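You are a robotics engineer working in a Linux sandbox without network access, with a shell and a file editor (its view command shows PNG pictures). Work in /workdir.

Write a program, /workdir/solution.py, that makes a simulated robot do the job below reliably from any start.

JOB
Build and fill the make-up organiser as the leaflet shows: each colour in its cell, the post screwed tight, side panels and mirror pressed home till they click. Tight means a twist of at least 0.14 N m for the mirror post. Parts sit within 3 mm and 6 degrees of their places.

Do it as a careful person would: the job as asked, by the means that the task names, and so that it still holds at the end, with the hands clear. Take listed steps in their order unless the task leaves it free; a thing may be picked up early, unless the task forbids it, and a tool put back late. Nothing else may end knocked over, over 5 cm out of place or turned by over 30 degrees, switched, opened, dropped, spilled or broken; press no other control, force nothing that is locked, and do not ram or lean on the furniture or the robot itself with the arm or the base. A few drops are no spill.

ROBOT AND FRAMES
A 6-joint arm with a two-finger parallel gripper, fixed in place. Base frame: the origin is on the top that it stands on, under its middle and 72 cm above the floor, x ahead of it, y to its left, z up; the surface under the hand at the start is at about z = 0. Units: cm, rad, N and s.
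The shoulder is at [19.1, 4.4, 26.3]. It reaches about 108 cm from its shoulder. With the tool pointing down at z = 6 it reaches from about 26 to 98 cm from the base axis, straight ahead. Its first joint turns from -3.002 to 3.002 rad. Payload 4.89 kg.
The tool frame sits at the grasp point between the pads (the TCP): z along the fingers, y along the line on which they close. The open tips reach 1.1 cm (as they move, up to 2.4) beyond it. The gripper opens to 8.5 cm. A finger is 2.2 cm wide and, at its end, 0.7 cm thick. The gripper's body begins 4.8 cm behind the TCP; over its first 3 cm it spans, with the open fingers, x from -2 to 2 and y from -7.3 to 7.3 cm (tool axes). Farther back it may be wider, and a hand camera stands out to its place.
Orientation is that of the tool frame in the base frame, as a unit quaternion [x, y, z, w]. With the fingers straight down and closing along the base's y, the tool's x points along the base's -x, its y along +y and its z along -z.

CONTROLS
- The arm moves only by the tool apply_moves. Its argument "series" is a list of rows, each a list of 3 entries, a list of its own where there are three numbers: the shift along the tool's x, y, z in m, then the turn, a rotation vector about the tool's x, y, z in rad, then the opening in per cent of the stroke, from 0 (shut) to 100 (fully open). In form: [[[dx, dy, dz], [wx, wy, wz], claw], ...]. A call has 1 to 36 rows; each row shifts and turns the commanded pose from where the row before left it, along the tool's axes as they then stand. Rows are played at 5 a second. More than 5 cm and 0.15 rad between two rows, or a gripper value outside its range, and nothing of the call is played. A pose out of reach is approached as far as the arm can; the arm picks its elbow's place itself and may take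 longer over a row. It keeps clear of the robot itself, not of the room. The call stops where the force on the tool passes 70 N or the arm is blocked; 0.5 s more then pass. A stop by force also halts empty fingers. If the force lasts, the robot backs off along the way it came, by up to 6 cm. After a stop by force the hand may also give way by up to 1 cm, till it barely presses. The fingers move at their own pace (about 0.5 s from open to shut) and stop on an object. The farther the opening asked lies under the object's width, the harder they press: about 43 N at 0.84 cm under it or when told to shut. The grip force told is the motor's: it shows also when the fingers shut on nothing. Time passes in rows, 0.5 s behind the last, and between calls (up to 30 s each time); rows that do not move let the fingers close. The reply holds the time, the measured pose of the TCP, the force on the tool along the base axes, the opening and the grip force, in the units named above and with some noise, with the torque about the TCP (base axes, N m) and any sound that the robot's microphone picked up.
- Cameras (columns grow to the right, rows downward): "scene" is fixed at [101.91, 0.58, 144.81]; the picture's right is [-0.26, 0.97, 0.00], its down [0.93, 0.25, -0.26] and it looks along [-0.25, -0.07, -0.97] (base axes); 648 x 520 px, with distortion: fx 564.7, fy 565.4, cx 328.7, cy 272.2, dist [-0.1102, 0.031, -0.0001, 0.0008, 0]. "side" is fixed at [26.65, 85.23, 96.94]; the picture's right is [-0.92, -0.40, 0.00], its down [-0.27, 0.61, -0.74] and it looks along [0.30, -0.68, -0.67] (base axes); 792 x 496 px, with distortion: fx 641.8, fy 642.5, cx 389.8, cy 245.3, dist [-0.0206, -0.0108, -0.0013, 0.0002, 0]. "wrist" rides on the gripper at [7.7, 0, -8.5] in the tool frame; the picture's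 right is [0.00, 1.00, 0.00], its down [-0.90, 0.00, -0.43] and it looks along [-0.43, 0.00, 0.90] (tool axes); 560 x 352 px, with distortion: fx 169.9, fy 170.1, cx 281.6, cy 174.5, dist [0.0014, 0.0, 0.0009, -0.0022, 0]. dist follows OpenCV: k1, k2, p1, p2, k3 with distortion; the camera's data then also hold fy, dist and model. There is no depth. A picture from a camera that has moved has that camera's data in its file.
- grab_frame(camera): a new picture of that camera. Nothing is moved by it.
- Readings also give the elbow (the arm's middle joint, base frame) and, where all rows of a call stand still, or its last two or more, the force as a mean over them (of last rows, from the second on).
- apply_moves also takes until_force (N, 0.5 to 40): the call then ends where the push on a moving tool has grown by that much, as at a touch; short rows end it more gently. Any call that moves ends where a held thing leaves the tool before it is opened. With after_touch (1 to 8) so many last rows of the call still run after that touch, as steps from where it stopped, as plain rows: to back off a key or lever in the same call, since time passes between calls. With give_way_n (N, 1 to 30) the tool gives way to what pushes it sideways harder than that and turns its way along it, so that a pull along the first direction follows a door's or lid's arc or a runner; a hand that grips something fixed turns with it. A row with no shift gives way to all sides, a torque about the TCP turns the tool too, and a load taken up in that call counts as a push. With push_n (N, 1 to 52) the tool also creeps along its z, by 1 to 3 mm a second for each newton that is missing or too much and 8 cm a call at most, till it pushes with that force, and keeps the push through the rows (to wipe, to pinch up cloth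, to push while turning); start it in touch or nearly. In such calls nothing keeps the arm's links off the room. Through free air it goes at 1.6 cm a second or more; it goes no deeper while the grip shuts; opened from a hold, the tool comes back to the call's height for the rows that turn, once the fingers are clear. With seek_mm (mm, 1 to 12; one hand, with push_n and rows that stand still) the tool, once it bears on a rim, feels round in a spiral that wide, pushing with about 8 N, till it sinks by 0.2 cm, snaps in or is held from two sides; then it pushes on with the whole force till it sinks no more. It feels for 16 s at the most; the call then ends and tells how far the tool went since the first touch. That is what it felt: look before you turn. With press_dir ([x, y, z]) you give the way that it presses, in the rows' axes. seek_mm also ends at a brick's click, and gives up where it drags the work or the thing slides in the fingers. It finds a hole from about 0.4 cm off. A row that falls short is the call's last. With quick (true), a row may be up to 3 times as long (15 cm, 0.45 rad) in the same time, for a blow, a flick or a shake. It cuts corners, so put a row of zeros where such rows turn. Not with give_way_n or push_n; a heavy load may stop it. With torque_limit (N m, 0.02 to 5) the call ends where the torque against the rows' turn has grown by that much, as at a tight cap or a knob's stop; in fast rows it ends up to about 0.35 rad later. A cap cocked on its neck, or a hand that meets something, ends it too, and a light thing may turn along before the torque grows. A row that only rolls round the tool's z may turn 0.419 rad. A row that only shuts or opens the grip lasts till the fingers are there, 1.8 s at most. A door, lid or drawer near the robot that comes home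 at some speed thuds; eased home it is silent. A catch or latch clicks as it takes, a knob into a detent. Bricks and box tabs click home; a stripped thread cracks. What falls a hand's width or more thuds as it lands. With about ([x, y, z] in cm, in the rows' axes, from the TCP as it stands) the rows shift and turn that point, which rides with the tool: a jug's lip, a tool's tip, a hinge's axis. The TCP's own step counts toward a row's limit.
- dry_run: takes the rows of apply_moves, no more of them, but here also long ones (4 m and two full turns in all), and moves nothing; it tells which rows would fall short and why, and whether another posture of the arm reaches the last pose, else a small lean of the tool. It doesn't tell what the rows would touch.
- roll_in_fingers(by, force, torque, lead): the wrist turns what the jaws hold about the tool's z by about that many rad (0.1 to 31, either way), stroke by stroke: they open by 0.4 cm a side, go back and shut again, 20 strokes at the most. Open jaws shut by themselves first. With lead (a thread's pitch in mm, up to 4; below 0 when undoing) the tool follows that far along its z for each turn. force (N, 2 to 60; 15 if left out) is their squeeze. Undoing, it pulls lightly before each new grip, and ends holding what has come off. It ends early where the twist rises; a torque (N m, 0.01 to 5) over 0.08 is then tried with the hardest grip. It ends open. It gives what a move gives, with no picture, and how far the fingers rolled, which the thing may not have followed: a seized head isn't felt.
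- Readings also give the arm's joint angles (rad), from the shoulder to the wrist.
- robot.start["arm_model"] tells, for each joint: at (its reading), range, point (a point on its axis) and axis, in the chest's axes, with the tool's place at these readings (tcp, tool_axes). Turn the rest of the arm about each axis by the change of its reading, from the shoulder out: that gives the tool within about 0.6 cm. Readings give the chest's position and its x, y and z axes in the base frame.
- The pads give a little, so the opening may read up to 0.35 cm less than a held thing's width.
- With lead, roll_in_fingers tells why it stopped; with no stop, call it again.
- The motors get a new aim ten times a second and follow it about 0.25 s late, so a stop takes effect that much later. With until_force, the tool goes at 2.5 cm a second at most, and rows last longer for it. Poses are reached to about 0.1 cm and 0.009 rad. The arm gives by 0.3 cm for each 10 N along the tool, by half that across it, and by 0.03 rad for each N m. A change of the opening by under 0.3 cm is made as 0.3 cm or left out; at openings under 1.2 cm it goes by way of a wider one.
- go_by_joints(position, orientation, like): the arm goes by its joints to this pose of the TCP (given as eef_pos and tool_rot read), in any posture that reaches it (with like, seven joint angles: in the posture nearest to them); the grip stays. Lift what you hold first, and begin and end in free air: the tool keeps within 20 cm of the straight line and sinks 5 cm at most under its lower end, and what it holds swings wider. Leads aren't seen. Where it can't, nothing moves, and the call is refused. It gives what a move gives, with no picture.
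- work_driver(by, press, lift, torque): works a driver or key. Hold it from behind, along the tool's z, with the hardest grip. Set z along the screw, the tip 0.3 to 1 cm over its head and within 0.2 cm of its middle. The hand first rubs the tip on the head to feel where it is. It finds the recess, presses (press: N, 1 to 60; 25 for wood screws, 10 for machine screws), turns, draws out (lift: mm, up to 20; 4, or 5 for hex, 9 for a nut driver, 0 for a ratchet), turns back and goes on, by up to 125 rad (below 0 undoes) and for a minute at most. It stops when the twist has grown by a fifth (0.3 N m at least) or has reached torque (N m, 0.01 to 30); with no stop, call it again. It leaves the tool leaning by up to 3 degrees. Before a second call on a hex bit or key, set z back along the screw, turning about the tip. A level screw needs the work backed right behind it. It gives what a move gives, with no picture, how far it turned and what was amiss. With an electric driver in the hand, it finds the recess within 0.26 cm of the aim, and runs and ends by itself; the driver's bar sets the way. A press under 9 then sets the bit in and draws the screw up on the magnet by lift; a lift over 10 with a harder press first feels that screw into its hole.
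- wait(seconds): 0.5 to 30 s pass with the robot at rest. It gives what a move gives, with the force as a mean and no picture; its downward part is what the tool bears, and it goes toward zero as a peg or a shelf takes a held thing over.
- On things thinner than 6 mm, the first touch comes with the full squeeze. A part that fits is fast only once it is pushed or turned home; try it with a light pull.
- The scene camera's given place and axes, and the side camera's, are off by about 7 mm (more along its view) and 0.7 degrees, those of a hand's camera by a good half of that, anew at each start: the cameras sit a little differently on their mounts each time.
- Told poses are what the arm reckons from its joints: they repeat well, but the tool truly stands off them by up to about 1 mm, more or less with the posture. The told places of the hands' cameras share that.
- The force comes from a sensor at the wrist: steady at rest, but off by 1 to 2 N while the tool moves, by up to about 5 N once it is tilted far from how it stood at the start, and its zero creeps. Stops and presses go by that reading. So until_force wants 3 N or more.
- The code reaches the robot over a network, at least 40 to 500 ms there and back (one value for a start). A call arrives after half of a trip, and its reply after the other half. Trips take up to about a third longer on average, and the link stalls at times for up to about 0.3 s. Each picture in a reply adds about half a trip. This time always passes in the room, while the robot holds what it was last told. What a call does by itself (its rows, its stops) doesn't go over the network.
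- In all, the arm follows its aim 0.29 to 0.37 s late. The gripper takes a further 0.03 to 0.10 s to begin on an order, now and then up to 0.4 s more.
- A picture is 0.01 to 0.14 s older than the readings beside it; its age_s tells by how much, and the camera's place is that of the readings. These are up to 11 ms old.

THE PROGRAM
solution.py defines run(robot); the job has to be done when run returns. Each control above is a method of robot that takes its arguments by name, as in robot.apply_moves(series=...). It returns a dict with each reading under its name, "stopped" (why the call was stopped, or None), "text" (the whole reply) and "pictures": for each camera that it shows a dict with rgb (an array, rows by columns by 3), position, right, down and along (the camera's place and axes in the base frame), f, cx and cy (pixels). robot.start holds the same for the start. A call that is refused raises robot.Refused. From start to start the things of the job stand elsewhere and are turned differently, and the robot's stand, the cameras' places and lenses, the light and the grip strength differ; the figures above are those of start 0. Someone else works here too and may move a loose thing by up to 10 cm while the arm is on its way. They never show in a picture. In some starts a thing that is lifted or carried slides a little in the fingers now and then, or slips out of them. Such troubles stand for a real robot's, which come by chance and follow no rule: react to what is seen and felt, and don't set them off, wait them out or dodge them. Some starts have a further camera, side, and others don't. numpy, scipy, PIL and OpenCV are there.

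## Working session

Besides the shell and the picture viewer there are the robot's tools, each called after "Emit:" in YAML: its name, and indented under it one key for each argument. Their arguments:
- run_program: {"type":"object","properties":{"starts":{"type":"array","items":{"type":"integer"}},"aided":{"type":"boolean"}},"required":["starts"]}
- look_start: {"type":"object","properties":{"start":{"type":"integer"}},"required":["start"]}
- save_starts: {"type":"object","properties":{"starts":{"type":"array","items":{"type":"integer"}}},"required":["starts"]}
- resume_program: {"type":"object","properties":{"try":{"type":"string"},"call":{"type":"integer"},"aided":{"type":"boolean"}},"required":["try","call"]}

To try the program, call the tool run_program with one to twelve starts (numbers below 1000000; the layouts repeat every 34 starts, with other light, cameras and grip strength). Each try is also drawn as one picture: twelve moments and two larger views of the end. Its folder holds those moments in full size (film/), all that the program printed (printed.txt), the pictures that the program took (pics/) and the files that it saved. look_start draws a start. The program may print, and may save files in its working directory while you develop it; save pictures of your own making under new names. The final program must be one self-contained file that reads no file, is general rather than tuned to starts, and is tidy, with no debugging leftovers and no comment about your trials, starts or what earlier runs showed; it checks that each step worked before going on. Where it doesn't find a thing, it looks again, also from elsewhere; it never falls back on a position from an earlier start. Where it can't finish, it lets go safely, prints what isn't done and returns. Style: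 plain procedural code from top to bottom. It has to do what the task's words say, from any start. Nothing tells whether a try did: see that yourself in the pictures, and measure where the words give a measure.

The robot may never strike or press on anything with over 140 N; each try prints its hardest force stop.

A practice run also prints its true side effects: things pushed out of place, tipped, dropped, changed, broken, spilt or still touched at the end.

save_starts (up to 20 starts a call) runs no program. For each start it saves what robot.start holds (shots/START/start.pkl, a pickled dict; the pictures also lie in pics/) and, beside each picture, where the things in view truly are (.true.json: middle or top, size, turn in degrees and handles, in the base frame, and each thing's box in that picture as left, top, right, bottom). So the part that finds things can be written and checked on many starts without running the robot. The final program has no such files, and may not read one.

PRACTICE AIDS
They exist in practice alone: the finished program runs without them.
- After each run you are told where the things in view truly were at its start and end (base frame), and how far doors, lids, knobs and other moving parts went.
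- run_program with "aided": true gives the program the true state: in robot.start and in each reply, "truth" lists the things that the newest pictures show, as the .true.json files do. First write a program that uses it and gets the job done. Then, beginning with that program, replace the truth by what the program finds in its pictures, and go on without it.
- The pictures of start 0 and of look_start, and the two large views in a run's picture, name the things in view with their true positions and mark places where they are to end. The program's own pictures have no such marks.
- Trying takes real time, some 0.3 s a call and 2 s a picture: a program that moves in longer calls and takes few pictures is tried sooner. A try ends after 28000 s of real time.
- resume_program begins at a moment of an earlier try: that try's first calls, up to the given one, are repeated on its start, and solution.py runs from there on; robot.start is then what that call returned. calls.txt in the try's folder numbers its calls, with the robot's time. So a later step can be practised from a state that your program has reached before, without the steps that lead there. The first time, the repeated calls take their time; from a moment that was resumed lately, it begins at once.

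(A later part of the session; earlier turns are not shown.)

```bash
cd /workdir/dev; ls; wc -l src/*; cat src/45_search.py
```

```text
build.py
c1.py
cal_scene.pkl
col1.py
col2.py
col3.py
core.py
d1.py
d2.py
d3.py
d4.py
d5.py
d6.py
d7.py
d8.py
d9.py
data.py
dbg.py
drops.py
e1.py
e2.py
e3.py
e4.py
e5.py
e6.py
ed1.py
ed2.py
ed3.py
ed4.py
ed5.py
ed6.py
ed7.py
ed8.py
ed9.py
ev.py
explore1.py
explore2.py
explore3.py
fake.py
falls.pkl
geo1.py
geo2.py
geo3.py
geo4.py
geo5.py
geo6.py
geohead.py
kin.py
lab.py
labels
lf.py
log.pkl
log.py
look1.py
m1.py
m2.py
m3.py
mc.pkl
mc0.py
mc1.py
mc2.py
mcb.pkl
mech1.py
mech2.py
n1.py
n2.py
n3.py
only.py
p1.py
p2.py
p3.py
p4.py
p5.py
p6.py
p7.py
probe.txt
probe2.py
q1.py
q2.py
q3.py
q4.py
q5.py
q6.py
q7.py
q8.py
q9.py
replay.py
s1.py
s2.out
s2.py
s3.py
s4.out
s4.py
s5.py
s6.py
search_cases.pkl
search_res.pkl
shapefit.py
showlog.py
src
src_v1
src_v16
src_v17
src_v18
sub.py
surv1.py
t.py
t1.py
t10.py
t2.py
t3.py
t4.py
t5.py
t6.py
t7.py
t8.py
t9.py
trace.py
vis.py
w1.py
w2.py
w3.py
w4.py
  186 src/10_geometry.py
   83 src/20_parts.py
  149 src/30_arm.py
  139 src/40_vision.py
  304 src/45_search.py
  142 src/50_plan.py
  137 src/55_grips.py
   99 src/60_survey.py
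  110 src/70_choose.py
  102 src/75_watch.py
  305 src/80_handle.py
 1756 total


# ---------------------------------------------------------------------------------------------
# Searching for a thing by its colours and edges

# A tint is log(red / green), log(blue / green) and the mean log brightness, less those of the base's wood.
# Each paint has a tint in light and one in shade, a scatter about them, and a range of brightness.
PAINTS = dict(
    wood=((0, 0), (0.13, -0.28), 0.04, -1.1, 0.4), board=((0.055, 0.015), (0.13, -0.12), 0.045, -1.1, 0.2),
    white=((-0.14, 0.3), (-0.02, 0.15), 0.07, -1, 1), sage=((-0.36, 0.18), (-0.13, 0.08), 0.07, -1.4, 0.3),
    purple=((0.08, 0.42), (0.13, 0.36), 0.09, -1.1, -0.2), rose=((0.05, 0.27), (0.26, 0.15), 0.06, -1.3, 0.4),
    brass=((0.07, -0.28), (0.28, -0.85), 0.1, -1.5, -0.2), red=((0.55, 0.2), (1.15, 0.3), 0.16, -1.6, -0.3),
    pink=((0.22, 0.42), (0.38, 0.32), 0.1, -0.8, 0.4), orange=((0.38, -0.22), (0.5, -0.75), 0.13, -1.2, 0),
    blue=((-0.1, 0.5), (-0.55, 0.95), 0.15, -1.4, 0), teal=((-0.55, 0.22), (-1.3, 0.25), 0.12, -1.3, 0),
    yellow=((0.02, -0.42), (0.06, -1.15), 0.13, -0.9, 0.3), glass=None)
FOUND, SURE, CERTAIN = 0.17, 0.3, 0.55       # merits of a fit: worth a closer look, good to act on, beyond doubt
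LEVEL = (1, 1, 0.002, 0.001, 0.001, 0.1)      # the slack of a thing that only slides and turns on the level
WAYS = unit(np.vstack([spin(np.arange(8) * np.pi / 8)[:, :3, 0], spin(np.arange(8) * np.pi / 4)[:, :3, 0] + Z, Z]))


def likeness(job, view, pixels, paint):
    """How much the pixels look like the paint (0 to 1)."""
    if paint == 'glass':
        return 1 - likeness(job, view, pixels, 'brass')
    wood, doubt = job.balances[view.camera]
    light, shade, scatter, darkest, brightest = (np.array(value) for value in PAINTS[paint])
    tints = at_pixels(view.tints, pixels) - wood
    hue, way = tints[..., :2] - light, shade - light
    hue -= np.clip(hue @ way / (way @ way), 0, 1)[..., None] * way
    excess = tints[..., 2] - np.clip(tints[..., 2], darkest, brightest)
    scatter = scatter + doubt + 0.1 * at_pixels(view.glare, pixels)
    return 1 / (1 + ((hue ** 2).sum(-1) / scatter ** 2 + (excess / 0.2) ** 2) ** 2)


def seen_skin(view, thing, pose, others):
    """The points of the thing's skin that the view shows, in its own frame, and their paints."""
    points, normals = apply(pose, thing.points), thing.normals @ pose[:3, :3].T
    seen = (unit(view.pose[:3, 3] - points) * normals).sum(1) > 0.25
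    seen[seen] = in_sight(view, points[seen], [(thing, pose)] + others)
    return thing.points[seen], thing.paints[seen]


def balance(job, views):
    """Takes the base's wood as the measure of a camera's colours."""
    base, tints = job.base, []
    for view in views:
        points, paints = seen_skin(view, base, base.pose, standing(job, base))
        pixels = project(view, apply(base.pose, points[paints == 'wood']))
        tints.append(at_pixels(view.tints, pixels[at_pixels(view.glare, pixels) < 0.9]))
    tints = np.concatenate(tints)
    job.balances[views[0].camera] = np.median(tints[tints[:, 2] > np.quantile(tints[:, 2], 0.25)], axis=0), 0


def thinned(points, most):
    return points[np.linspace(0, len(points) - 1, min(most, len(points))).astype(int)]


def agreement(job, views, skins, poses, most=200):
    """The share of the skin in each view that shows its paint, for a pose or a stack of them."""
    logs = weights = 0
    for paint in set(np.concatenate([paints for _, paints in skins])):
        total = count = 0
        for view, (points, paints) in zip(views, skins):
            own = points[paints == paint]
            if len(own):
                total += len(own) * likeness(job, view, project(view, apply(poses, thinned(own, most))), paint).mean(-1)
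                count += len(own)
        logs, weights = logs + np.log((total + 0.3) / (count + 2) + 0.02) * count ** 0.5, weights + count ** 0.5
    return np.exp(logs / weights) if weights else 0.0


def edge_map(view, blur):
    """Each pixel's edge as a complex number: its strength, at twice its angle."""
    blur = 0.7 * 1.5 ** round(max(0, np.log(blur / 0.7) / np.log(1.5)))
    if blur not in view.edges:
        shades = view.soft / (cv2.blur(view.soft.mean(2), (3, 3))[..., None] + 30)
        down, right = np.gradient(shades, axis=(0, 1))
        edges = -((right + 1j * down) ** 2).sum(2)
        edges *= np.clip((np.sqrt(np.abs(edges)) - 0.04) / 0.12, 0, 1) / (np.abs(edges) + 1e-9)
        edges = cv2.GaussianBlur(np.dstack([edges.real, edges.imag]), (0, 0), blur) @ [1, 1j] * max(1, 0.8 * blur)
        view.edges[blur] = (edges / np.maximum(np.abs(edges), 1)).astype(np.complex64)
    return view.edges[blur]


def clues(job, views, grid, step, paints):
    """For each point of the grid: how much the views show an edge along each of WAYS, and each paint."""
    signs = np.zeros((len(WAYS) + len(paints),) + grid.shape[:3], np.float32)
    weights = np.full(grid.shape[:3], 0.3, np.float32)
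    for view in views:
        scale = step * pixels_per_cm(view, grid.mean((0, 1, 2)))
        for level, points in enumerate(grid):
            pixels, weight = project(view, points), in_sight(view, points, []) * min(1, scale / 2.5)
            edges = (at_pixels(edge_map(view, 0.5 * scale), pixels).conj() * weight).astype(np.complex64)
            slopes = [*np.gradient(pixels, axis=(1, 0)), project(view, points + step * Z) - pixels]
            along = np.tensordot(WAYS, np.array(slopes) @ [1, 1j], 1).astype(np.complex64) + 1e-6
            signs[:len(WAYS), level] += (edges * along / along.conj()).real
            for k, paint in enumerate(paints, len(WAYS)):
                signs[k, level] += weight * likeness(job, view, pixels, paint)
            weights[level] += weight
    signs /= weights
    return np.maximum(signs, 0, out=signs)


def candidates(job, views, thing, centre, reach, count):
    """The likeliest poses in which the thing could rest within reach of the centre."""
    step = max(0.5, thing.radius / 14, reach / 50)
    rim, levels = int(thing.radius / step) + 1, int(np.ptp(thing.heights) / step) + 1
    tall = max(np.ptp(apply(rest, thing.points)[:, 2]) for rest in thing.rests) + 0.6
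    side = np.arange(-int(reach / step) - rim, int(reach / step) + rim + 1)
    z, y, x = np.meshgrid(np.arange(levels + int(tall / step) + 2), side, side, indexing='ij', copy=False)
    grid = np.stack([x, y, z], -1) * step + (*centre[:2], thing.heights[0])
    paints = [paint for paint in PAINTS if paint in thing.paints and paint != 'glass']
    shares = np.array([np.sum(thing.paints == paint) for paint in paints]) / np.sum(thing.paints != 'glass')
    filled = np.array([solid_gaps(points, standing(job, thing)) < 0.1 for points in grid])
    signs = clues(job, views, grid, step, paints)
    signs *= ~filled
    tops = cv2.dilate((grid[..., 2] * filled).max(0), np.ones((rim, rim)))
    allowed = (grid[:levels, ..., 2] < tops + 0.8) & (np.maximum(np.abs(x[0]), np.abs(y[0])) * step < reach)
    signs, strides = signs.ravel(), np.array([1, len(side), len(side) ** 2, z.size])
    first = rim * (1 + len(side))

    def mean_sign(points, channels):
        cells = np.column_stack([np.round(points / step).astype(int), channels]) @ strides + first
        total = np.zeros(allowed.size - 2 * first, np.float32)
        for cell in np.unique(cells):
            total += signs[cell:cell + len(total)]
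        return total / len(np.unique(cells))

    found = []
    for rest in thing.rests:
        sweep = 2 * np.pi / (len(thing.turns) if abs(rest[2, 2]) > 0.99 else 1)
        for turned in spin(np.arange(0, sweep, 1.2 * step / thing.radius)) @ rest:
            pose = turned @ frame(-thing.middle)
            pose = raised(pose, -apply(pose, thing.edges[0])[:, 2].min())
            points, ways = (thinned(some, 70) for some in thing.edges)
            score = 0.15 + mean_sign(apply(pose, points), np.abs(ways @ pose[:3, :3].T @ WAYS.T).argmax(1))
            for k, paint in enumerate(paints):
                points = thinned(thing.points[(thing.paints == paint) & (thing.normals @ pose[2, :3] > -0.3)], 24)
                if len(points):
                    score *= (0.1 + mean_sign(apply(pose, points), [len(WAYS) + k] * len(points))) ** shares[k]
            score = np.pad(score, first).reshape(allowed.shape) * allowed
            for _ in range(4):
                _, row, column = best = np.unravel_index(score.argmax(), score.shape)
                found.append((score[best], frame(grid[best]) @ pose))
                score[:, max(0, row - rim):row + rim, max(0, column - rim):column + rim] = 0
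    poses = []
    for _, pose in sorted(found, key=lambda pair: -pair[0]):
        near = [other for other in poses if norm(place_of(other - pose, thing.middle)) < 1.5 * thing.radius]
        if len(poses) < count and len(near) < 6:
            if all(np.any(misplacement(thing, pose, other) > (3 * step, 0.4)) for other in near):
                poses.append(pose)
    return poses


def misplacement(thing, pose, goal):
    """How far, and by what angle, a thing at this pose is from the goal, or from what looks the same."""
    angle = norm(twist(inv(goal @ thing.turns) @ pose)[:, 3:], axis=1).min()
    if len(thing.turns) > 2:
        angle = np.arccos(np.clip(pose[:3, 2] @ goal[:3, 2], -1, 1))
    return np.array([norm(place_of(pose, thing.middle) - place_of(goal, thing.middle)), angle])


def unclaimed(view, solids, centre, reach, hiding=()):
    """The view, blind along the edges that the solids within reach of the centre account for."""
    claimed = np.zeros(view.blocked.shape, np.uint8)
    solids = [solid for solid in solids if solid_gaps(centre[None], [solid], reach + 4) < reach + 4]
    for thing, pose in solids:
        column, row = np.round(seen_edges(view, thing, pose, solids + list(hiding))[1]).astype(int).T
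        claimed[row, column] = 1
    size = 5 if pixels_per_cm(view, centre) > 8 else 3
    claimed = cv2.dilate(claimed, cv2.getStructuringElement(cv2.MORPH_ELLIPSE, (size, size)))
    return Record(**dict(vars(view), blocked=view.blocked * (1 - claimed)))


def ground(point, solids):
    """The height of what lies under the point."""
    drops = [first_hit(thing.shapes, place_of(inv(pose), point), -pose[2:3, :3])[0] for thing, pose in solids]
    return point[2] - min(drops + [point[2]])


def slid(views, thing, pose, others, reaches=(0.5, 0.3, 0.15)):
    """Fits a thing by sliding and turning it on the level."""
    return fit(views, thing, pose, LEVEL, reaches, others, frame(place_of(pose, thing.middle)))


def matched(views, thing, pose, others):
    """The share of the thing's edges that the views show just where this pose has them."""
    return fit(views, thing, pose, np.full(6, 1e-4), [0], others)[1]


def rest_gap(thing, poses, others, most):
    """How far the thing floats over what is around it; negative as far as it is sunk into that."""
    points = apply(poses, thinned(thing.edges[0], most))
    heights = points[..., 2] - np.clip(points[..., 2], -0.3, 0)
    return np.minimum(solid_gaps(points, others, 2), heights).min(-1)


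def shaken(job, views, thing, pose, others, spreads):
    """Tries poses all about this one, by each spread in turn, and closes in on those that show and rest best."""
    for spread in spreads:
        pivot = frame(place_of(pose, thing.middle))
        edges = [[thinned(some, 70) for some in seen_edges(view, thing, pose, others)] for view in views]
        skins = [seen_skin(view, thing, pose, others) for view in views]
        steps = job.dice.normal(size=(150, 6)) * spread / np.repeat([1, 0.8 * thing.radius], 3)
        for _ in range(3):
            trials = pivot @ frame(steps[:, :3], steps[:, 3:]) @ inv(pivot) @ pose
            score = np.ones(len(trials))
            for view, (points, _, normals) in zip(views, edges):
                signs = at_pixels(edge_map(view, 0.3 * spread * pixels_per_cm(view, pivot[:3, 3])),
                                  project(view, apply(trials, points)))
                score += np.maximum(-(signs.conj() * (normals @ [1, 1j]) ** 2).real, 0).sum(1)
            score *= np.sqrt(agreement(job, views, skins, trials, 25))
            score /= 1 + 0.3 * np.maximum(np.abs(rest_gap(thing, trials, others, 40)) - 0.15, 0)
            best = steps[np.argsort(score)[-15:]]
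            steps = best.mean(0) + job.dice.normal(size=(150, 15)) @ (best - best.mean(0)) * 0.3
        pose = pivot @ frame(*np.split(best.mean(0), 2)) @ inv(pivot) @ pose
    return pose


def levelled(thing, pose, others):
    """The thing turned about its middle onto its nearest face or side, and set on what is under it."""
    if len(thing.turns) > 2 and abs(pose[2, 2]) < 0.99:
        pose = pose @ spin(-np.arctan2(pose[2, 0], pose[2, 1]))
    up = pose[2, :3]
    axis = np.cross(np.round(up / np.abs(up).max() * 0.5001), up)
    pose = pose @ frame(thing.middle, unit(axis) * np.arcsin(min(norm(axis), 1))) @ frame(-thing.middle)
    return raised(pose, ground(place_of(pose, thing.middle), others) - apply(pose, thing.edges[0])[:, 2].min())


def settled(views, thing, pose, others):
    """Fits a thing closely from this pose on: level and on the ground if it nearly is."""
    pose, _ = fit(views, thing, pose, [1, 1, 1, 0.2, 0.2, 0.2], (0.2, 0.15, 0.15), others, pose @ frame(thing.middle))
    level = levelled(thing, pose, others)
    if np.all(misplacement(thing, pose, level) < (0.25, 0.08)):
        return slid(views, thing, level, others, (0.2, 0.15))[0]
    return pose


def merit(job, views, thing, pose, others):
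    """How well the thing at this pose shows in the views (0 to 1); less if it is tilted, floating or sunk."""
    worth = agreement(job, views, [seen_skin(view, thing, pose, others) for view in views], pose)
    worth = min(worth, 0.45 + 0.5 * worth) * (1 if pose[2, 2] > 0.99 else 0.85)
    worth /= 1 + 2 * max(abs(rest_gap(thing, pose, others, 400)) - 0.2, 0)
    worth *= max(0, 1 - 2 * np.mean(solid_gaps(apply(pose, thing.points - 0.15 * thing.normals), others) < 0))
    if worth < FOUND:
        return worth / 2
    bare = [unclaimed(view, others, place_of(pose, thing.middle), thing.radius, [(thing, pose)]) for view in views]
    return worth * matched(bare, thing, pose, others)


def look_alikes(thing, pose):
    """The thing turned over or round on the spot."""
    turns = [2 * X] + ([] if len(thing.turns) > 1 else [2 * Y, 2 * Z] + [Z, -Z] * bool(thing.half[1] > thing.half[0]))
    centre = thing.points.mean(0)
    return pose @ frame(centre, QUARTER * np.array(turns)) @ frame(-centre)


def find(job, views, thing, centre, reach, likely=()):
    """Looks for the thing at the likely poses and, unless it is there beyond doubt, within reach of the centre.

    A pose that is turned or placed like a likely one is favoured. Returns whether the thing is found.
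    """
    others, found = standing(job, thing) + in_hand(job), []

    def weigh(pose):
        worth = merit(job, views, thing, pose, others)
        length = sum(len(seen_edges(view, thing, pose, others)[0]) for view in views)
        favour = max([np.cumprod(misplacement(thing, pose, other)[::-1] < (0.1, 0.6)).sum() for other in likely] + [0])
        found.append(Record(pose=pose, merit=worth, rank=worth * length ** 0.4 * 1.15 ** favour))

    def best(count):
        return sorted(found, key=lambda trial: -trial.rank)[:count]

    def refine(pose, spreads):
        weigh(settled(views, thing, shaken(job, views, thing, pose, others, spreads), others))

    flat = len(thing.rests) == 1
    for pose in likely:
        weigh(slid(views, thing, pose, others)[0])
        if not flat:
            refine(pose, (0.5, 0.25))
    if not found or best(1)[0].merit < CERTAIN:
        bare = [unclaimed(view, others, centre, 1.4 * reach) for view in views]
        for k, pose in enumerate(candidates(job, bare, thing, centre, reach, 10 if flat else 30)):
            if k > 2 and best(1)[0].merit > CERTAIN:
                break
            if flat:
                weigh(slid(views, thing, raised(pose, -pose[2, 3]), others, (1.5, 0.9, 0.6, 0.3, 0.15))[0])
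            else:
                refine(pose, (0.8, 0.35))
    if flat:
        for shift in (1.1, 0.55, 0.5):
            for pose in best(1)[0].pose @ frame(shift * np.array([X, -X, Y, -Y])):
                weigh(slid(views, thing, pose, others, (0.3, 0.15, 0.15))[0])
    else:
        for trial in best(3):
            refine(trial.pose, (0.5, 0.25))
        pose = best(1)[0].pose
        for other in [levelled(thing, pose, others), *look_alikes(thing, pose)]:
            refine(other, (0.5, 0.25))
    thing.merit = best(1)[0].merit
    if thing.merit > FOUND:
        thing.pose = best(1)[0].pose
    return thing.merit > FOUND
```

```bash
cd /workdir/dev; cat s6.py; cat sub.py; cat s4.py
```

```text
from ev import *
import multiprocessing as mp, itertools
CONF=[(1,.15,.1)]; SEL=[(6,9),(6,2),(6,1),(9,2),(9,1),(9,3),(12,2),(12,4)]
def cands(job, views, thing, centre, reach):
    step = max(0.5, thing.radius / 14, reach / 50)
    rim, levels = int(thing.radius / step) + 1, int(np.ptp(thing.heights) / step) + 1
    tall = max(np.ptp(apply(rest, thing.points)[:, 2]) for rest in thing.rests) + 0.6
    side = np.arange(-int(reach / step) - rim, int(reach / step) + rim + 1)
    z, y, x = np.meshgrid(np.arange(levels + int(tall / step) + 2), side, side, indexing='ij', copy=False)
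    grid = np.stack([x, y, z], -1) * step + (*centre[:2], thing.heights[0])
    paints = [paint for paint in PAINTS if paint in thing.paints and paint != 'glass']
    area=np.array([np.sum(thing.paints==p) for p in paints],float)
    filled = np.array([solid_gaps(points, standing(job, thing)) < 0.1 for points in grid])
    signs = clues(job, views, grid, step, paints)
    signs *= ~filled
    tops = cv2.dilate((grid[..., 2] * filled).max(0), np.ones((rim, rim)))
    allowed = (grid[:levels, ..., 2] < tops + 0.8) & (np.maximum(np.abs(x[0]), np.abs(y[0])) * step < reach)
    signs, strides = signs.ravel(), np.array([1, len(side), len(side) ** 2, z.size])
    first = rim * (1 + len(side)); idx=np.flatnonzero(allowed.ravel()[first:-first]); cell=grid[:levels].reshape(-1,3)[first:-first][idx].astype(np.float32)
    def mean_sign(points, channels):
        cells = np.column_stack([np.round(points / step).astype(int), channels]) @ strides + first
        total = np.zeros(allowed.size - 2 * first, np.float32)
        for c in np.unique(cells): total += signs[c:c + len(total)]
        return total[idx] / len(np.unique(cells))
    found = [[] for _ in CONF]
    for rest in thing.rests:
        sweep = 2 * np.pi / (len(thing.turns) if abs(rest[2, 2]) > 0.99 else 1)
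        for turned in spin(np.arange(0, sweep, 1.2 * step / thing.radius)) @ rest:
            pose = turned @ frame(-thing.middle)
            pose = raised(pose, -apply(pose, thing.edges[0])[:, 2].min())
            points, ways = (thinned(some, 70) for some in thing.edges)
            E = mean_sign(apply(pose, points), np.abs(ways @ pose[:3, :3].T @ WAYS.T).argmax(1)); P=[]
            for k, paint in enumerate(paints):
                points = thinned(thing.points[(thing.paints == paint) & (thing.normals @ pose[2, :3] > -0.3)], 24)
                P.append(mean_sign(apply(pose, points), [len(WAYS) + k] * len(points)) if len(points) else None)
            for f,(pw,eo,po) in zip(found,CONF):
                w=area**pw/np.sum(area**pw); s=np.log(eo+E)
                for a,b in zip(P,w):
                    if a is not None: s+=np.float32(b)*np.log(po+a)
                top=np.argpartition(-s,min(1500,len(s)-1))[:1500]; s=s[top]; c=cell[top]
                for _ in range(4):
                    b=s.argmax()
                    if s[b]<-50: break
                    f.append((s[b],c[b],pose)); s[np.abs(c[:,:2]-c[b,:2]).max(1)<rim*step]=-99
    out=[]
    for cap,same in SEL:
        f=found[0]; poses=[]; mids=np.zeros((0,3))
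        for _,c,pose in sorted(f,key=lambda t:-t[0]):
            pose=pose.copy(); pose[:3,3]+=c; m=place_of(pose,thing.middle); near=np.flatnonzero(norm(mids-m,axis=1)<1.5*thing.radius)
            if len(near)<cap and sum(poses[o][2,:3]@pose[2,:3]>.99 for o in near)<same and all(np.any(misplacement(thing,pose,poses[o])>(3*step,.4)) for o in near):
                poses.append(pose); mids=np.vstack([mids,m])
                if len(poses)==60: break
        out.append(poses)
    return out
def one(c):
    run,n,k,name,true,m,reach=c; R=Run(run,n); job,V,p,args=R.load(k); centre=args[0]; o=standing(job,p)+in_hand(job)
    bare=[unclaimed(v,o,centre,1.4*reach) for v in V]; res=[]
    for C in cands(job,bare,p,centre,reach):
        e=np.array([misplacement(p,q,true) for q in C]); f=lambda ok: int(np.argmax(ok)) if ok.any() else 99
        res.append((f(e[:,0]<2),f((e[:,0]<1.6)&(e[:,1]<.6))))
    return res
if __name__=='__main__':
    C=pickle.load(open('search_cases.pkl','rb'))
    with mp.Pool(2,maxtasksperchild=10) as P: res=np.array(P.map(one,C,1))
    pickle.dump(res,open('search_res.pkl','wb'))
    for i,c in enumerate(SEL): print(c,'place<30 %d <10 %d pose<30 %d  logs %.2f %.2f'%((res[:,i,0]<30).sum(),(res[:,i,0]<10).sum(),(res[:,i,1]<30).sum(),np.log(res[:,i,0]+1).mean(),np.log(res[:,i,1]+1).mean()))
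    for c,r in zip(C,res):
        if r[:,1].max()>=30 and r[:,1].min()<30: print(c[:4],c[6],'%.2f'%c[5],r[:,1])
def sub(f,a,b):
    f='/workdir/dev/src/'+[x for x in __import__('os').listdir('/workdir/dev/src') if x.startswith(str(f))][0]
    s=open(f).read(); assert s.count(a)==1,(f,s.count(a),a); open(f,'w').write(s.replace(a,b))
def cut(f,a,b,new):
    f='/workdir/dev/src/'+[x for x in __import__('os').listdir('/workdir/dev/src') if x.startswith(str(f))][0]
    s=open(f).read(); i=s.index(a); j=s.index(b,i) if b else len(s); open(f,'w').write(s[:i]+new+s[j:])
from ev import *
import multiprocessing as mp
def one(c):
    run,n,k,name,true,m,reach=c; R=Run(run,n); job,V,p,args=R.load(k); old=R.after(k,name)
    p.pose=None; ok=find(job,V,p,*args); good=lambda q: q is not None and bool(np.all(misplacement(p,q,true)<(.7,.25))); near=lambda q: q is not None and misplacement(p,q,true)[0]<2
    return good(old),good(p.pose),near(old),near(p.pose),p.merit
if __name__=='__main__':
    C=pickle.load(open('search_cases.pkl','rb'))
    with mp.Pool(2,maxtasksperchild=10) as P: res=np.array(P.map(one,C,1))
    print(len(C),'good old/new',res[:,:2].sum(0),'near old/new',res[:,2:4].sum(0))
    for c,r in zip(C,res):
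        if not r[1]: print(c[:4],c[6],'%.2f'%c[5],r.round(2))
```

```bash
cd /workdir/dev; cat src/10_geometry.py src/20_parts.py src/30_arm.py
```

```text
"""Builds and fills the make-up organiser.

Lengths are in cm and angles in rad. A pose is a 4 x 4 matrix; unless said otherwise it is given in
the robot's frame. The organiser's own frame lies under the middle of its base, with x along the
base from the tray to the cup's ring and y towards the back.
"""
from types import SimpleNamespace as Record

import cv2
import numpy as np
from numpy.linalg import inv, norm
from scipy.spatial.transform import Rotation

X, Y, Z = np.eye(3)
QUARTER = np.pi / 2


class Setback(Exception):
    """A step has gone wrong in a way that may be put right."""


# ---------------------------------------------------------------------------------------------
# Poses and solids

def frame(place=(0, 0, 0), turn=(0, 0, 0)):
    """The pose (or stack of poses) with this place and rotation vector."""
    place, turn = np.broadcast_arrays(np.array(place, float), np.array(turn, float))
    pose = np.zeros(place.shape[:-1] + (4, 4))
    pose[..., :3, :3] = Rotation.from_rotvec(turn.reshape(-1, 3)).as_matrix().reshape(turn.shape + (3,))
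    pose[..., :3, 3] = place
    pose[..., 3, 3] = 1
    return pose


def spin(angles):
    """Turns about z."""
    return frame(turn=np.multiply.outer(angles, Z))


def raised(pose, height):
    return frame(np.multiply.outer(height, Z)) @ pose


def twist(pose):
    """Place and rotation vector of a pose, as six numbers."""
    return np.concatenate([pose[..., :3, 3], Rotation.from_matrix(pose[..., :3, :3]).as_rotvec()], -1)


def apply(pose, points):
    return np.asarray(points, float) @ np.swapaxes(pose[..., :3, :3], -1, -2) + pose[..., None, :3, 3]


def place_of(pose, point=(0, 0, 0)):
    return pose[..., :3, :3] @ np.array(point, float) + pose[..., :3, 3]


def unit(vectors):
    return vectors / (norm(vectors, axis=-1, keepdims=True) + 1e-12)


def box(middle, size, paint=None, turn=(0, 0, 0), sharp=True):
    """A block of this paint. Without paint it is a hole, open towards its z, in the shapes listed before it."""
    return Record(pose=frame(middle, turn), half=np.array(size, float) / 2, round=False, paint=paint, sharp=sharp)


def rod(middle, width, length, paint=None, turn=(0, 0, 0), sharp=True):
    shape = box(middle, (width, width, length), paint, turn, sharp)
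    shape.round = True
    return shape


def shape_distance(shape, points):
    """How far points lie outside one shape; negative within it."""
    local = (points - shape.pose[:3, 3]) @ shape.pose[:3, :3]
    over = np.abs(local) - shape.half
    if shape.round:
        over[..., 0] = np.hypot(local[..., 0], local[..., 1]) - shape.half[0]
        over[..., 1] = -np.inf
    if not shape.paint:
        over[..., 2] = -local[..., 2] - shape.half[2]
    return norm(np.maximum(over, 0), axis=-1) + np.minimum(over.max(-1), 0)


def distance(shapes, points):
    """How far points lie outside the solid that the shapes make up."""
    gap = np.full(points.shape[:-1], np.inf)
    for shape in shapes:
        own = shape_distance(shape, points)
        gap = np.minimum(gap, own) if shape.paint else np.maximum(gap, -own)
    return gap


def first_hit(shapes, eye, rays):
    """The distance at which each ray from the eye meets the solid."""
    near, far = [], []
    for shape in shapes:
        start = (eye - shape.pose[:3, 3]) @ shape.pose[:3, :3]
        way = rays @ shape.pose[:3, :3] + 1e-12
        one, other = (-shape.half - start) / way, (shape.half - start) / way
        low, high = np.minimum(one, other), np.maximum(one, other)
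        if shape.round:
            flat = way[:, 0] ** 2 + way[:, 1] ** 2
            middle = -(way[:, :2] @ start[:2]) / flat
            square = middle ** 2 - (start[:2] @ start[:2] - shape.half[0] ** 2) / flat
            root = np.sign(square) * np.sqrt(np.abs(square))
            low[:, :2], high[:, :2] = (middle - root)[:, None], (middle + root)[:, None]
        near.append(low.max(1))
        far.append(high.min(1))
    trials = np.array([a if shape.paint else b for shape, a, b in zip(shapes, near, far)]) + 1e-3
    filled = np.zeros(trials.shape, bool)
    for shape, a, b in zip(shapes, near, far):
        filled[(trials > a) & (trials < b)] = bool(shape.paint)
    return np.where(filled & (trials > 0), trials, np.inf).min(0)


def spread(half, step):
    count = max(2, round(2 * half / step))
    return ((np.arange(count) + 0.5) / count * 2 - 1) * half


def circle(radius, step):
    angles = spread(np.pi, min(step / radius, 0.4))
    return np.stack([np.cos(angles), np.sin(angles), 0 * angles], 1)


def creases(shapes, step):
    """Points on the solid's outer edges, with the edges' directions."""
    points, ways = [], []
    for shape in shapes:
        half = shape.half
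        if shape.round:
            out = circle(half[0], step)
            edges = [(out * half[0] + end * half[2] * Z, out, Z) for end in (-1, 1)]
        else:
            edges = [(np.outer(spread(half @ along, step), along) + half * (a * one + b * other), one, other)
                     for along, one, other in ((X, Y, Z), (Y, Z, X), (Z, X, Y)) for a in (-1, 1) for b in (-1, 1)]
        for edge, one, other in edges:
            filled = sum(distance(shapes, apply(shape.pose, edge + 0.02 * (a * one + b * other))) < 0
                         for a in (-1, 1) for b in (-1, 1))
            outer = (filled == 1) & shape.sharp
            points.append(apply(shape.pose, edge)[outer])
            ways.append((np.cross(one, other) + 0 * edge)[outer] @ shape.pose[:3, :3].T)
    return np.concatenate(points), np.concatenate(ways)


def outlines(shapes, eye, step):
    """Points on the lines along which the eye grazes the solid's rods, with the lines' directions."""
    points, ways = [np.zeros((0, 3))], [np.zeros((0, 3))]
    for shape in shapes:
        x, y, _ = (eye - shape.pose[:3, 3]) @ shape.pose[:3, :3]
        if shape.round and shape.paint and shape.sharp and np.hypot(x, y) > 1.2 * shape.half[0]:
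            for side in (-1, 1):
                angle = np.arctan2(y, x) + side * np.arccos(shape.half[0] / np.hypot(x, y))
                out = np.array([np.cos(angle), np.sin(angle), 0])
                line = np.outer(spread(shape.half[2], step), Z) + out * shape.half[0]
                inner, outer = (distance(shapes, apply(shape.pose, line + k * out)) for k in (-0.02, 0.02))
                line = apply(shape.pose, line + 0.005 * out)[(inner < 0) & (outer > 0)]
                points.append(line)
                ways.append(0 * line + shape.pose[:3, 2])
    return np.concatenate(points), np.concatenate(ways)


def skin(shapes, step):
    """Points on the solid's faces, with their outward normals and their paints."""
    points, normals, paints = [], [], []
    for shape in shapes:
        half = shape.half
        faces = []
        for out, one, other in ((Z, X, Y),) if shape.round else ((Z, X, Y), (X, Y, Z), (Y, Z, X)):
            face = np.array([a * one + b * other
                             for a in spread(half @ one, step) for b in spread(half @ other, step)])
            faces += [(face + end * half * out, 0 * face + end * out) for end in (-1, 1)]
        if shape.round:
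            out = circle(half[0], step)
            faces += [(out * half[0] + z * Z, out) for z in spread(half[2], step)]
            faces += [(out * (half[0] - 0.15) + end * half[2] * Z, 0 * out + end * Z) for end in (-1, 1)]
        for face, out in faces:
            face, out = apply(shape.pose, face), out @ shape.pose[:3, :3].T * (1 if shape.paint else -1)
            bare = (distance(shapes, face - 0.01 * out) < 0) & (distance(shapes, face + 0.01 * out) > 0)
            points.append(face[bare])
            normals.append(out[bare])
    points, normals = np.concatenate(points), np.concatenate(normals)
    paints = np.empty(len(points), object)
    for shape in shapes:
        paints[shape_distance(shape, points - 0.01 * normals) < 0] = shape.paint
    return points, normals, paints


# ---------------------------------------------------------------------------------------------
# The kit. A part's frame lies under the middle of its foot, with z up and x along its length.

FLOOR = 1.4                                  # top of the base plate
TRAY = np.array([-8.1, -1.9, FLOOR])         # middle of the tray's floor
STAND = np.array([3.4, -2.6, FLOOR])         # middle of the floor between the side panels
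PANEL_FOOT = 0.6                             # bottom of the side panels' slots
ROOF = PANEL_FOOT + 4.8                      # the side panels' shoulders
RING = np.array([11.5, -2.6, FLOOR])
STUD = np.array([-8.1, 4.6, FLOOR])
BOARD = 0.86                                 # thickness of the boards that the kit is laid out on
ROWS = (('red', 'pink', 'orange'), ('blue', 'teal', 'yellow'))      # back row, front row
ACROSS = QUARTER * X                         # turns a rod to lie along y


def holder(seat, size, slot):
    """A slotted block on a board, in which a flat part stands ready."""
    middle, turn = np.split(twist(raised(seat, 0.55)), 2)
    return [box(middle, (*size, 1.1), 'board', turn), box(middle, (*np.add(slot, 0.2), 1.1), None, turn, False)]


BASE_SHAPES = [
    box((0, 0, 0.7), (29.6, 13.4, 1.4), 'wood'),
    box(TRAY + 1.1 * Z, (12.4, 8.6, 2.2), 'wood'), box(TRAY + 1.1 * Z, (11, 7.2, 2.2)),
    box(TRAY + 1.1 * Z, (11.7, 0.5, 2.2)),
    *[box(TRAY + (x, 0, 1.1), (0.5, 7.9, 2.2)) for x in (-1.9, 1.9)],
    *[box(STAND + (x, 0, -0.4), (0.7, 5.9, 0.8)) for x in (-3.2, 3.2)],
    box(STAND + (0, 3.06, 0.575), (5.1, 0.5, 1.15), 'wood'),
    rod(RING + 0.3 * Z, 5.8, 0.6, 'wood'), rod(RING + 0.3 * Z, 5.1, 0.6),
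    rod(STUD + 0.575 * Z, 0.6, 1.15, 'brass'),
    box((7, 4.15, 1.85), (13.2, 3.5, 0.9), 'purple', sharp=False)]
LONG_SEAT, SHORT_SEATS = frame((0, 10.5, BOARD)), frame([(8.5, 3, BOARD), (-8.5, 3, BOARD)], QUARTER * Z)
SIDE_SEATS = frame([(-9.04, 0, BOARD), (-4.03, 0, BOARD)], QUARTER * Z)
POST_SEAT, MIRROR_SEAT = frame([(-8.55, 10, BOARD), (5, 9.95, BOARD)])
LEFT_BOARD_SHAPES = [
    box((0, 0, BOARD / 2), (23.9, 27.9, BOARD), 'board'),
    *holder(LONG_SEAT, (13.1, 1.83), (11.7, 0.5)),
    *holder(SHORT_SEATS[0], (9.27, 1.83), (7.9, 0.5)), *holder(SHORT_SEATS[1], (9.27, 1.83), (7.9, 0.5))]
RIGHT_BOARD_SHAPES = [
    box((0, 0, BOARD / 2), (23.9, 27.9, BOARD), 'board'),
    *holder(SIDE_SEATS[0], (7.25, 2.05), (5.9, 0.7)), *holder(SIDE_SEATS[1], (7.25, 2.05), (5.9, 0.7)),
    *[box((x, -9.6, BOARD + 0.38), (0.75, 3.6, 0.76), 'board') for x in (-8.36, -3.75)]]
LEAFLET_SHAPES = [box((0, 27.4, 13.2), (48, 3, 33), 'white', -0.53 * X), box((0, 38, 9), (48, 20, 18), 'white')]
ROBOT_STAND_SHAPES = [box((0, -5.8, 5.5), (30.5, 34.4, 11), 'white'), rod((6, 0, 12), 10, 24, 'white'),
                      rod((-9.5, -17.5, 50), 7, 100, 'white')]
UNSEEN_SHAPES = [box((0, 0, 3.5), (130, 50, 7), 'wood'), *[box((x, 0, 6), (48, 50, 12), 'wood') for x in (-41, 41)]]
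LONG_SHAPES = [box((0, 0, 1.5), (11.6, 0.4, 3), 'white'), *[box((x, 0, 2.225), (0.6, 0.4, 1.55)) for x in (-1.9, 1.9)]]
SHORT_SHAPES = [box((0, 0, 1.5), (7.8, 0.4, 3), 'sage'), box((0, 0, 0.775), (0.55, 0.4, 1.55), turn=np.pi * X)]
SIDE_SHAPES = [box((0, 0, 2.4), (5.8, 0.6, 4.8), 'wood'), box((0, 0, 5.3), (2.4, 0.6, 1), 'wood')]
TOP_SHAPES = [box((0, 0, 0.4), (8.8, 5.8, 0.8), 'wood'), *[box((x, 0, 0.4), (0.75, 2.55, 0.8)) for x in (-3.2, 3.2)],
              rod((0, 0, 1.1), 4.8, 0.6, 'wood'), rod((0, 0, 1.1), 4.25, 0.6)]
DRAWER_SHAPES = [box((0, 0, 1.84), (5.52, 5.52, 3.68), 'sage'), box((0, 0, 2), (5.05, 5.05, 3.4)),
                 rod((0, -3.1, 2), 0.6, 0.8, 'brass', ACROSS), rod((0, -4.03, 2), 1.45, 1.06, 'brass', ACROSS)]
CUP_SHAPES = [rod((0, 0, 3.6), 4.8, 7.2, 'white'), rod((0, 0, 3.8), 4.1, 6.8)]
DISH_SHAPES = [rod((0, 0, 0.95), 4, 1.9, 'rose'), rod((0, 0, 1.15), 3.25, 1.5), rod((0, 0, 1.5), 0.6, 2.2, 'rose')]
POST_SHAPES = [rod((0, 0, 0.675), 2.15, 1.35, 'brass'), rod((0, 0, 4.5), 1.15, 6.4, 'brass'),
               rod((0, 0, 8.6), 2.4, 1.8, 'brass'), rod((0, 0, 10.1), 0.55, 1.2, 'brass')]
MIRROR_SHAPES = [rod((0, 0, 1), 1.6, 2, 'brass'), rod((0, 0, 6.55), 9.1, 1, 'brass', ACROSS),
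                 *[rod((0, y, 6.55), 8.27, 0.04, 'glass', ACROSS) for y in (-0.48, 0.48)]]


def bottle_shapes(colour):
    return [rod((0, 0, 1.58), 3, 3.16, colour), rod((0, 0, 3.25), 2.3, 0.4, colour, sharp=False),
            rod((0, 0, 5.18), 1.48, 3.5, 'white')]


def new_thing(name, shapes, turns=1, rests=(np.eye(4),), heights=(0, 0), pose=None, **more):
    """Something to be seen and kept clear of; its pose is None till it is found.

    It looks the same in so many turns about its z. rests are the tilts in which it may be found,
    heights the range in which its lowest point may lie.
    """
    coarse = 1 if max(shape.half.max() for shape in shapes) < 15 else 8
    points, normals, paints = skin(shapes, 0.6 * coarse)
    edges = creases(shapes, 0.25 * coarse)
    low, high = edges[0].min(0), edges[0].max(0)
    return Record(name=name, shapes=shapes, edges=edges, points=points, normals=normals, paints=paints,
                  middle=(low + high) / 2, half=(high - low) / 2, pose=pose, merit=0.0,
                  rests=rests, heights=heights,
                  radius=norm(edges[0] - (low + high) / 2, axis=1).max() + 0.1,
                  turns=spin(np.arange(turns) * 2 * np.pi / turns), **more)


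# ---------------------------------------------------------------------------------------------
# The arm

STROKE = 8.5
MOST_ELBOW, MOST_WRIST = 2.75, 2.4           # bent farther, the arm meets itself
LEAST_WRIST = 0.3                            # any straighter, the wrist locks
DOWN = frame(turn=np.pi * Y)


def read(job, reply):
    job.reply = reply
    job.tool = frame(reply['eef_pos'], Rotation.from_quat(reply['tool_rot']).as_rotvec())
    job.joints = np.array(reply['joint angles'])[job.arm.used]
    job.width = reply['grip_width']
    job.clicked = job.clicked or 'snap' in str(reply.get('heard'))


def arm_model(start):
    model = start['arm_model']
    used = norm(model['axis'], axis=1) > 0.5
    chest = frame(start['chest position'])
    chest[:3, :3] = np.transpose(start['chest axes'])
    tool = frame(model['tcp'], Rotation.from_matrix(np.transpose(model['tool_axes'])).as_rotvec())
    limits = np.array(model['range'])[used].T
    limits[1, 2], limits[:, 4] = MOST_ELBOW, (LEAST_WRIST, MOST_WRIST)
    return Record(used=used, at=np.array(model['at'])[used], limits=limits,
                  points=apply(chest, model['point'])[used], tool=chest @ tool,
                  axes=unit(np.array(model['axis'])[used] @ chest[:3, :3].T))


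def posture(arm, joints):
    """The tool's pose and each joint's point and axis, for a stack of joint angles."""
    link, points, axes = np.eye(4), [], []
    for k, (point, axis) in enumerate(zip(arm.points, arm.axes)):
        link = link @ frame(point, np.outer(joints[:, k] - arm.at[k], axis)) @ frame(-point)
        points.append(place_of(link, point))
        axes.append(link[:, :3, :3] @ axis)
    return link @ arm.tool, np.stack(points, 1), np.stack(axes, 1)


def solve_joints(arm, tools):
    """Joint angles, elbow up, for a stack of tool poses, and which of the poses are within reach."""
    joints = np.tile([0, 0.5, 1.5, 2.2, QUARTER, 0], (len(tools), 1))
    wrists = place_of(tools, -24 * Z) - arm.points[0]
    joints[:, 0] = np.arctan2(wrists[:, 1], wrists[:, 0]) - 0.25
    joints[:, 5] = twist(inv(posture(arm, joints)[0]) @ tools)[:, 5]
    for _ in range(14):
        reached, points, axes = posture(arm, joints)
        miss = np.hstack([(tools - reached)[:, :3, 3] / 30, twist(tools @ inv(reached))[:, 3:]])
        slopes = np.concatenate([np.cross(axes, reached[:, None, :3, 3] - points) / 30, axes], 2)
        step = np.linalg.solve(slopes @ slopes.transpose(0, 2, 1) + 1e-4 * np.eye(6), slopes @ miss[..., None])[..., 0]
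        joints += step / np.maximum(1, np.abs(step).max(1, keepdims=True) / 0.5)
        joints[:, 2] = np.maximum(joints[:, 2], 0.1)
    joints[:, 5] = (joints[:, 5] + np.pi) % (2 * np.pi) - np.pi
    inside = ((joints > arm.limits[0] + 0.03) & (joints < arm.limits[1] - 0.03)).all(1)
    return joints, inside & (norm(miss, axis=1) < 1e-3)


def tip_length(width):
    """How far the fingertips reach beyond the grasp point at this opening."""
    return np.sqrt(5.75 ** 2 - (width / 2 - 0.55) ** 2) - 3.3


def hand_balls(width):
    """The gripper and its camera as balls (x, y, z, radius) in the tool's frame."""
    half, tip = width / 2, tip_length(width)
    finger = [(x, half + 0.35, tip - 0.35 - 0.6 * k, 0.35) for x in (-0.78, -0.26, 0.26, 0.78) for k in range(6)]
    finger += [(x, half + 0.85, tip - 1.2 - 0.8 * k, 0.57) for x in (-0.45, 0.45) for k in range(4)]
    finger += [(x, half + 0.75, tip - 4.45, 0.65) for x in (-1.35, -0.45, 0.45, 1.35)]
    for x in (-0.7, 0.7):
        finger += [(x, half + 1.5, tip - 4.3, 0.8), (x, half + 2.4, tip - 5.1, 0.85)]
        finger += list(np.linspace((x, half + 2.4, tip - 5.1, 1), (x, 5.6 + half / 7, -6.4 - half / 2, 1), 4)[1:])
        finger += list(np.linspace((x, half + 0.75, tip - 4.45, 1), (x, 1.3, -7.7, 1.3), 4)[1:])
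    body = [(x, y, -8.1, 2) for x in (-1.5, 1.5) for y in (-2, 0, 2)] + [(0, 0, z, 4.2) for z in (-12, -15.5, -19)]
    return np.vstack([finger, np.array(finger) * (1, -1, 1, 1), body, (4.5, 0, -12, 2.5), (8.2, 0, -10, 3)])


def arm_balls(arm, joints):
    """The wrist, forearm and upper arm as balls in the robot's frame, for a stack of joint angles."""
    tools, points, axes = posture(arm, joints)
    upper = points[:, 2] + 14 * axes[:, 2]
    links = ((place_of(tools, -24.2 * Z), points[:, 4], 5.8, 3), (points[:, 4], points[:, 3] + 2 * axes[:, 3], 6, 3),
             (points[:, 3], points[:, 2], 5, 8), (upper, points[:, 1], 7, 7))
    return np.concatenate([np.insert(np.linspace(one, other, count, axis=1), 3, radius, axis=2)
                           for one, other, radius, count in links], 1)


def placed(balls, tools):
    centres = apply(tools, balls[:, :3])
    return np.concatenate([centres, 0 * centres[..., :1] + balls[:, 3:]], -1)


def follow(job, poses, **options):
    """Plays the poses as rows. Returns whether they ended early, at the touch that was asked for."""
    for first in range(0, len(poses), 36):
        some = np.array(poses[first:first + 36])
        steps = twist(inv(np.concatenate([job.aim[None], some[:-1]])) @ some)
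        rows = [[(step[:3] / 100).tolist(), step[3:].tolist(), 100 * job.opening / STROKE] for step in steps]
        read(job, job.robot.apply_moves(series=rows, **options))
        trouble = job.reply['stopped'] or ('out of reach' in job.reply['text'] and 'out of reach')
        job.aim = job.tool if trouble else some[-1]
        if job.held and job.width < max(job.grip.width / 2, job.grip.width - 0.8):
            job.held.pose, job.held = job.tool @ job.hold, None
            raise Setback('it slipped out of the fingers')
        if trouble and 'as much as was asked' in trouble:
            return True
        if trouble:
            raise Setback(trouble)
    return False


def line(start, goal, step):
    """Poses along the straight way to the goal, at most step apart."""
    move = twist(inv(start) @ goal)
    count = int(max(norm(move[:3]) / step, norm(move[3:]) / 0.14)) + 1
    moves = np.outer(np.arange(1, count + 1) / count, move)
    return start @ frame(moves[:, :3], moves[:, 3:])


def move(job, goal, step=3.0):
    """Goes straight to the goal, and makes up for an aim that has drifted."""
    follow(job, [*line(job.aim, goal, step), goal])
    miss = twist(inv(goal) @ job.tool)
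    if norm(miss[:3]) > 0.15 or norm(miss[3:]) > 0.015:
        job.aim = job.tool
        follow(job, line(job.aim, goal, step))


def force(job):
    return np.array(job.reply['contact_force'])


def feel(job, goal, limit, step=0.3):
    """Goes straight towards the goal till it meets this force and stays in touch. Returns how far short it is."""
    way, job.unloaded = unit((goal - job.aim)[:3, 3]), force(job)
    while follow(job, [job.aim, *line(job.aim, goal, step)], until_force=limit):
        job.aim = frame(((job.tool - goal)[:3, 3] @ way) * way) @ goal
        for _ in range(5):
            if (job.unloaded - force(job)) @ way > 0.4 * limit or (goal - job.aim)[:3, 3] @ way < 0.05:
                return (goal - job.tool)[:3, 3] @ way
            follow(job, [frame(0.15 * way) @ job.aim] * 2)
    return (goal - job.tool)[:3, 3] @ way


def set_fingers(job, opening):
    job.opening = float(np.clip(opening, 0, STROKE))
    follow(job, [job.aim])
```

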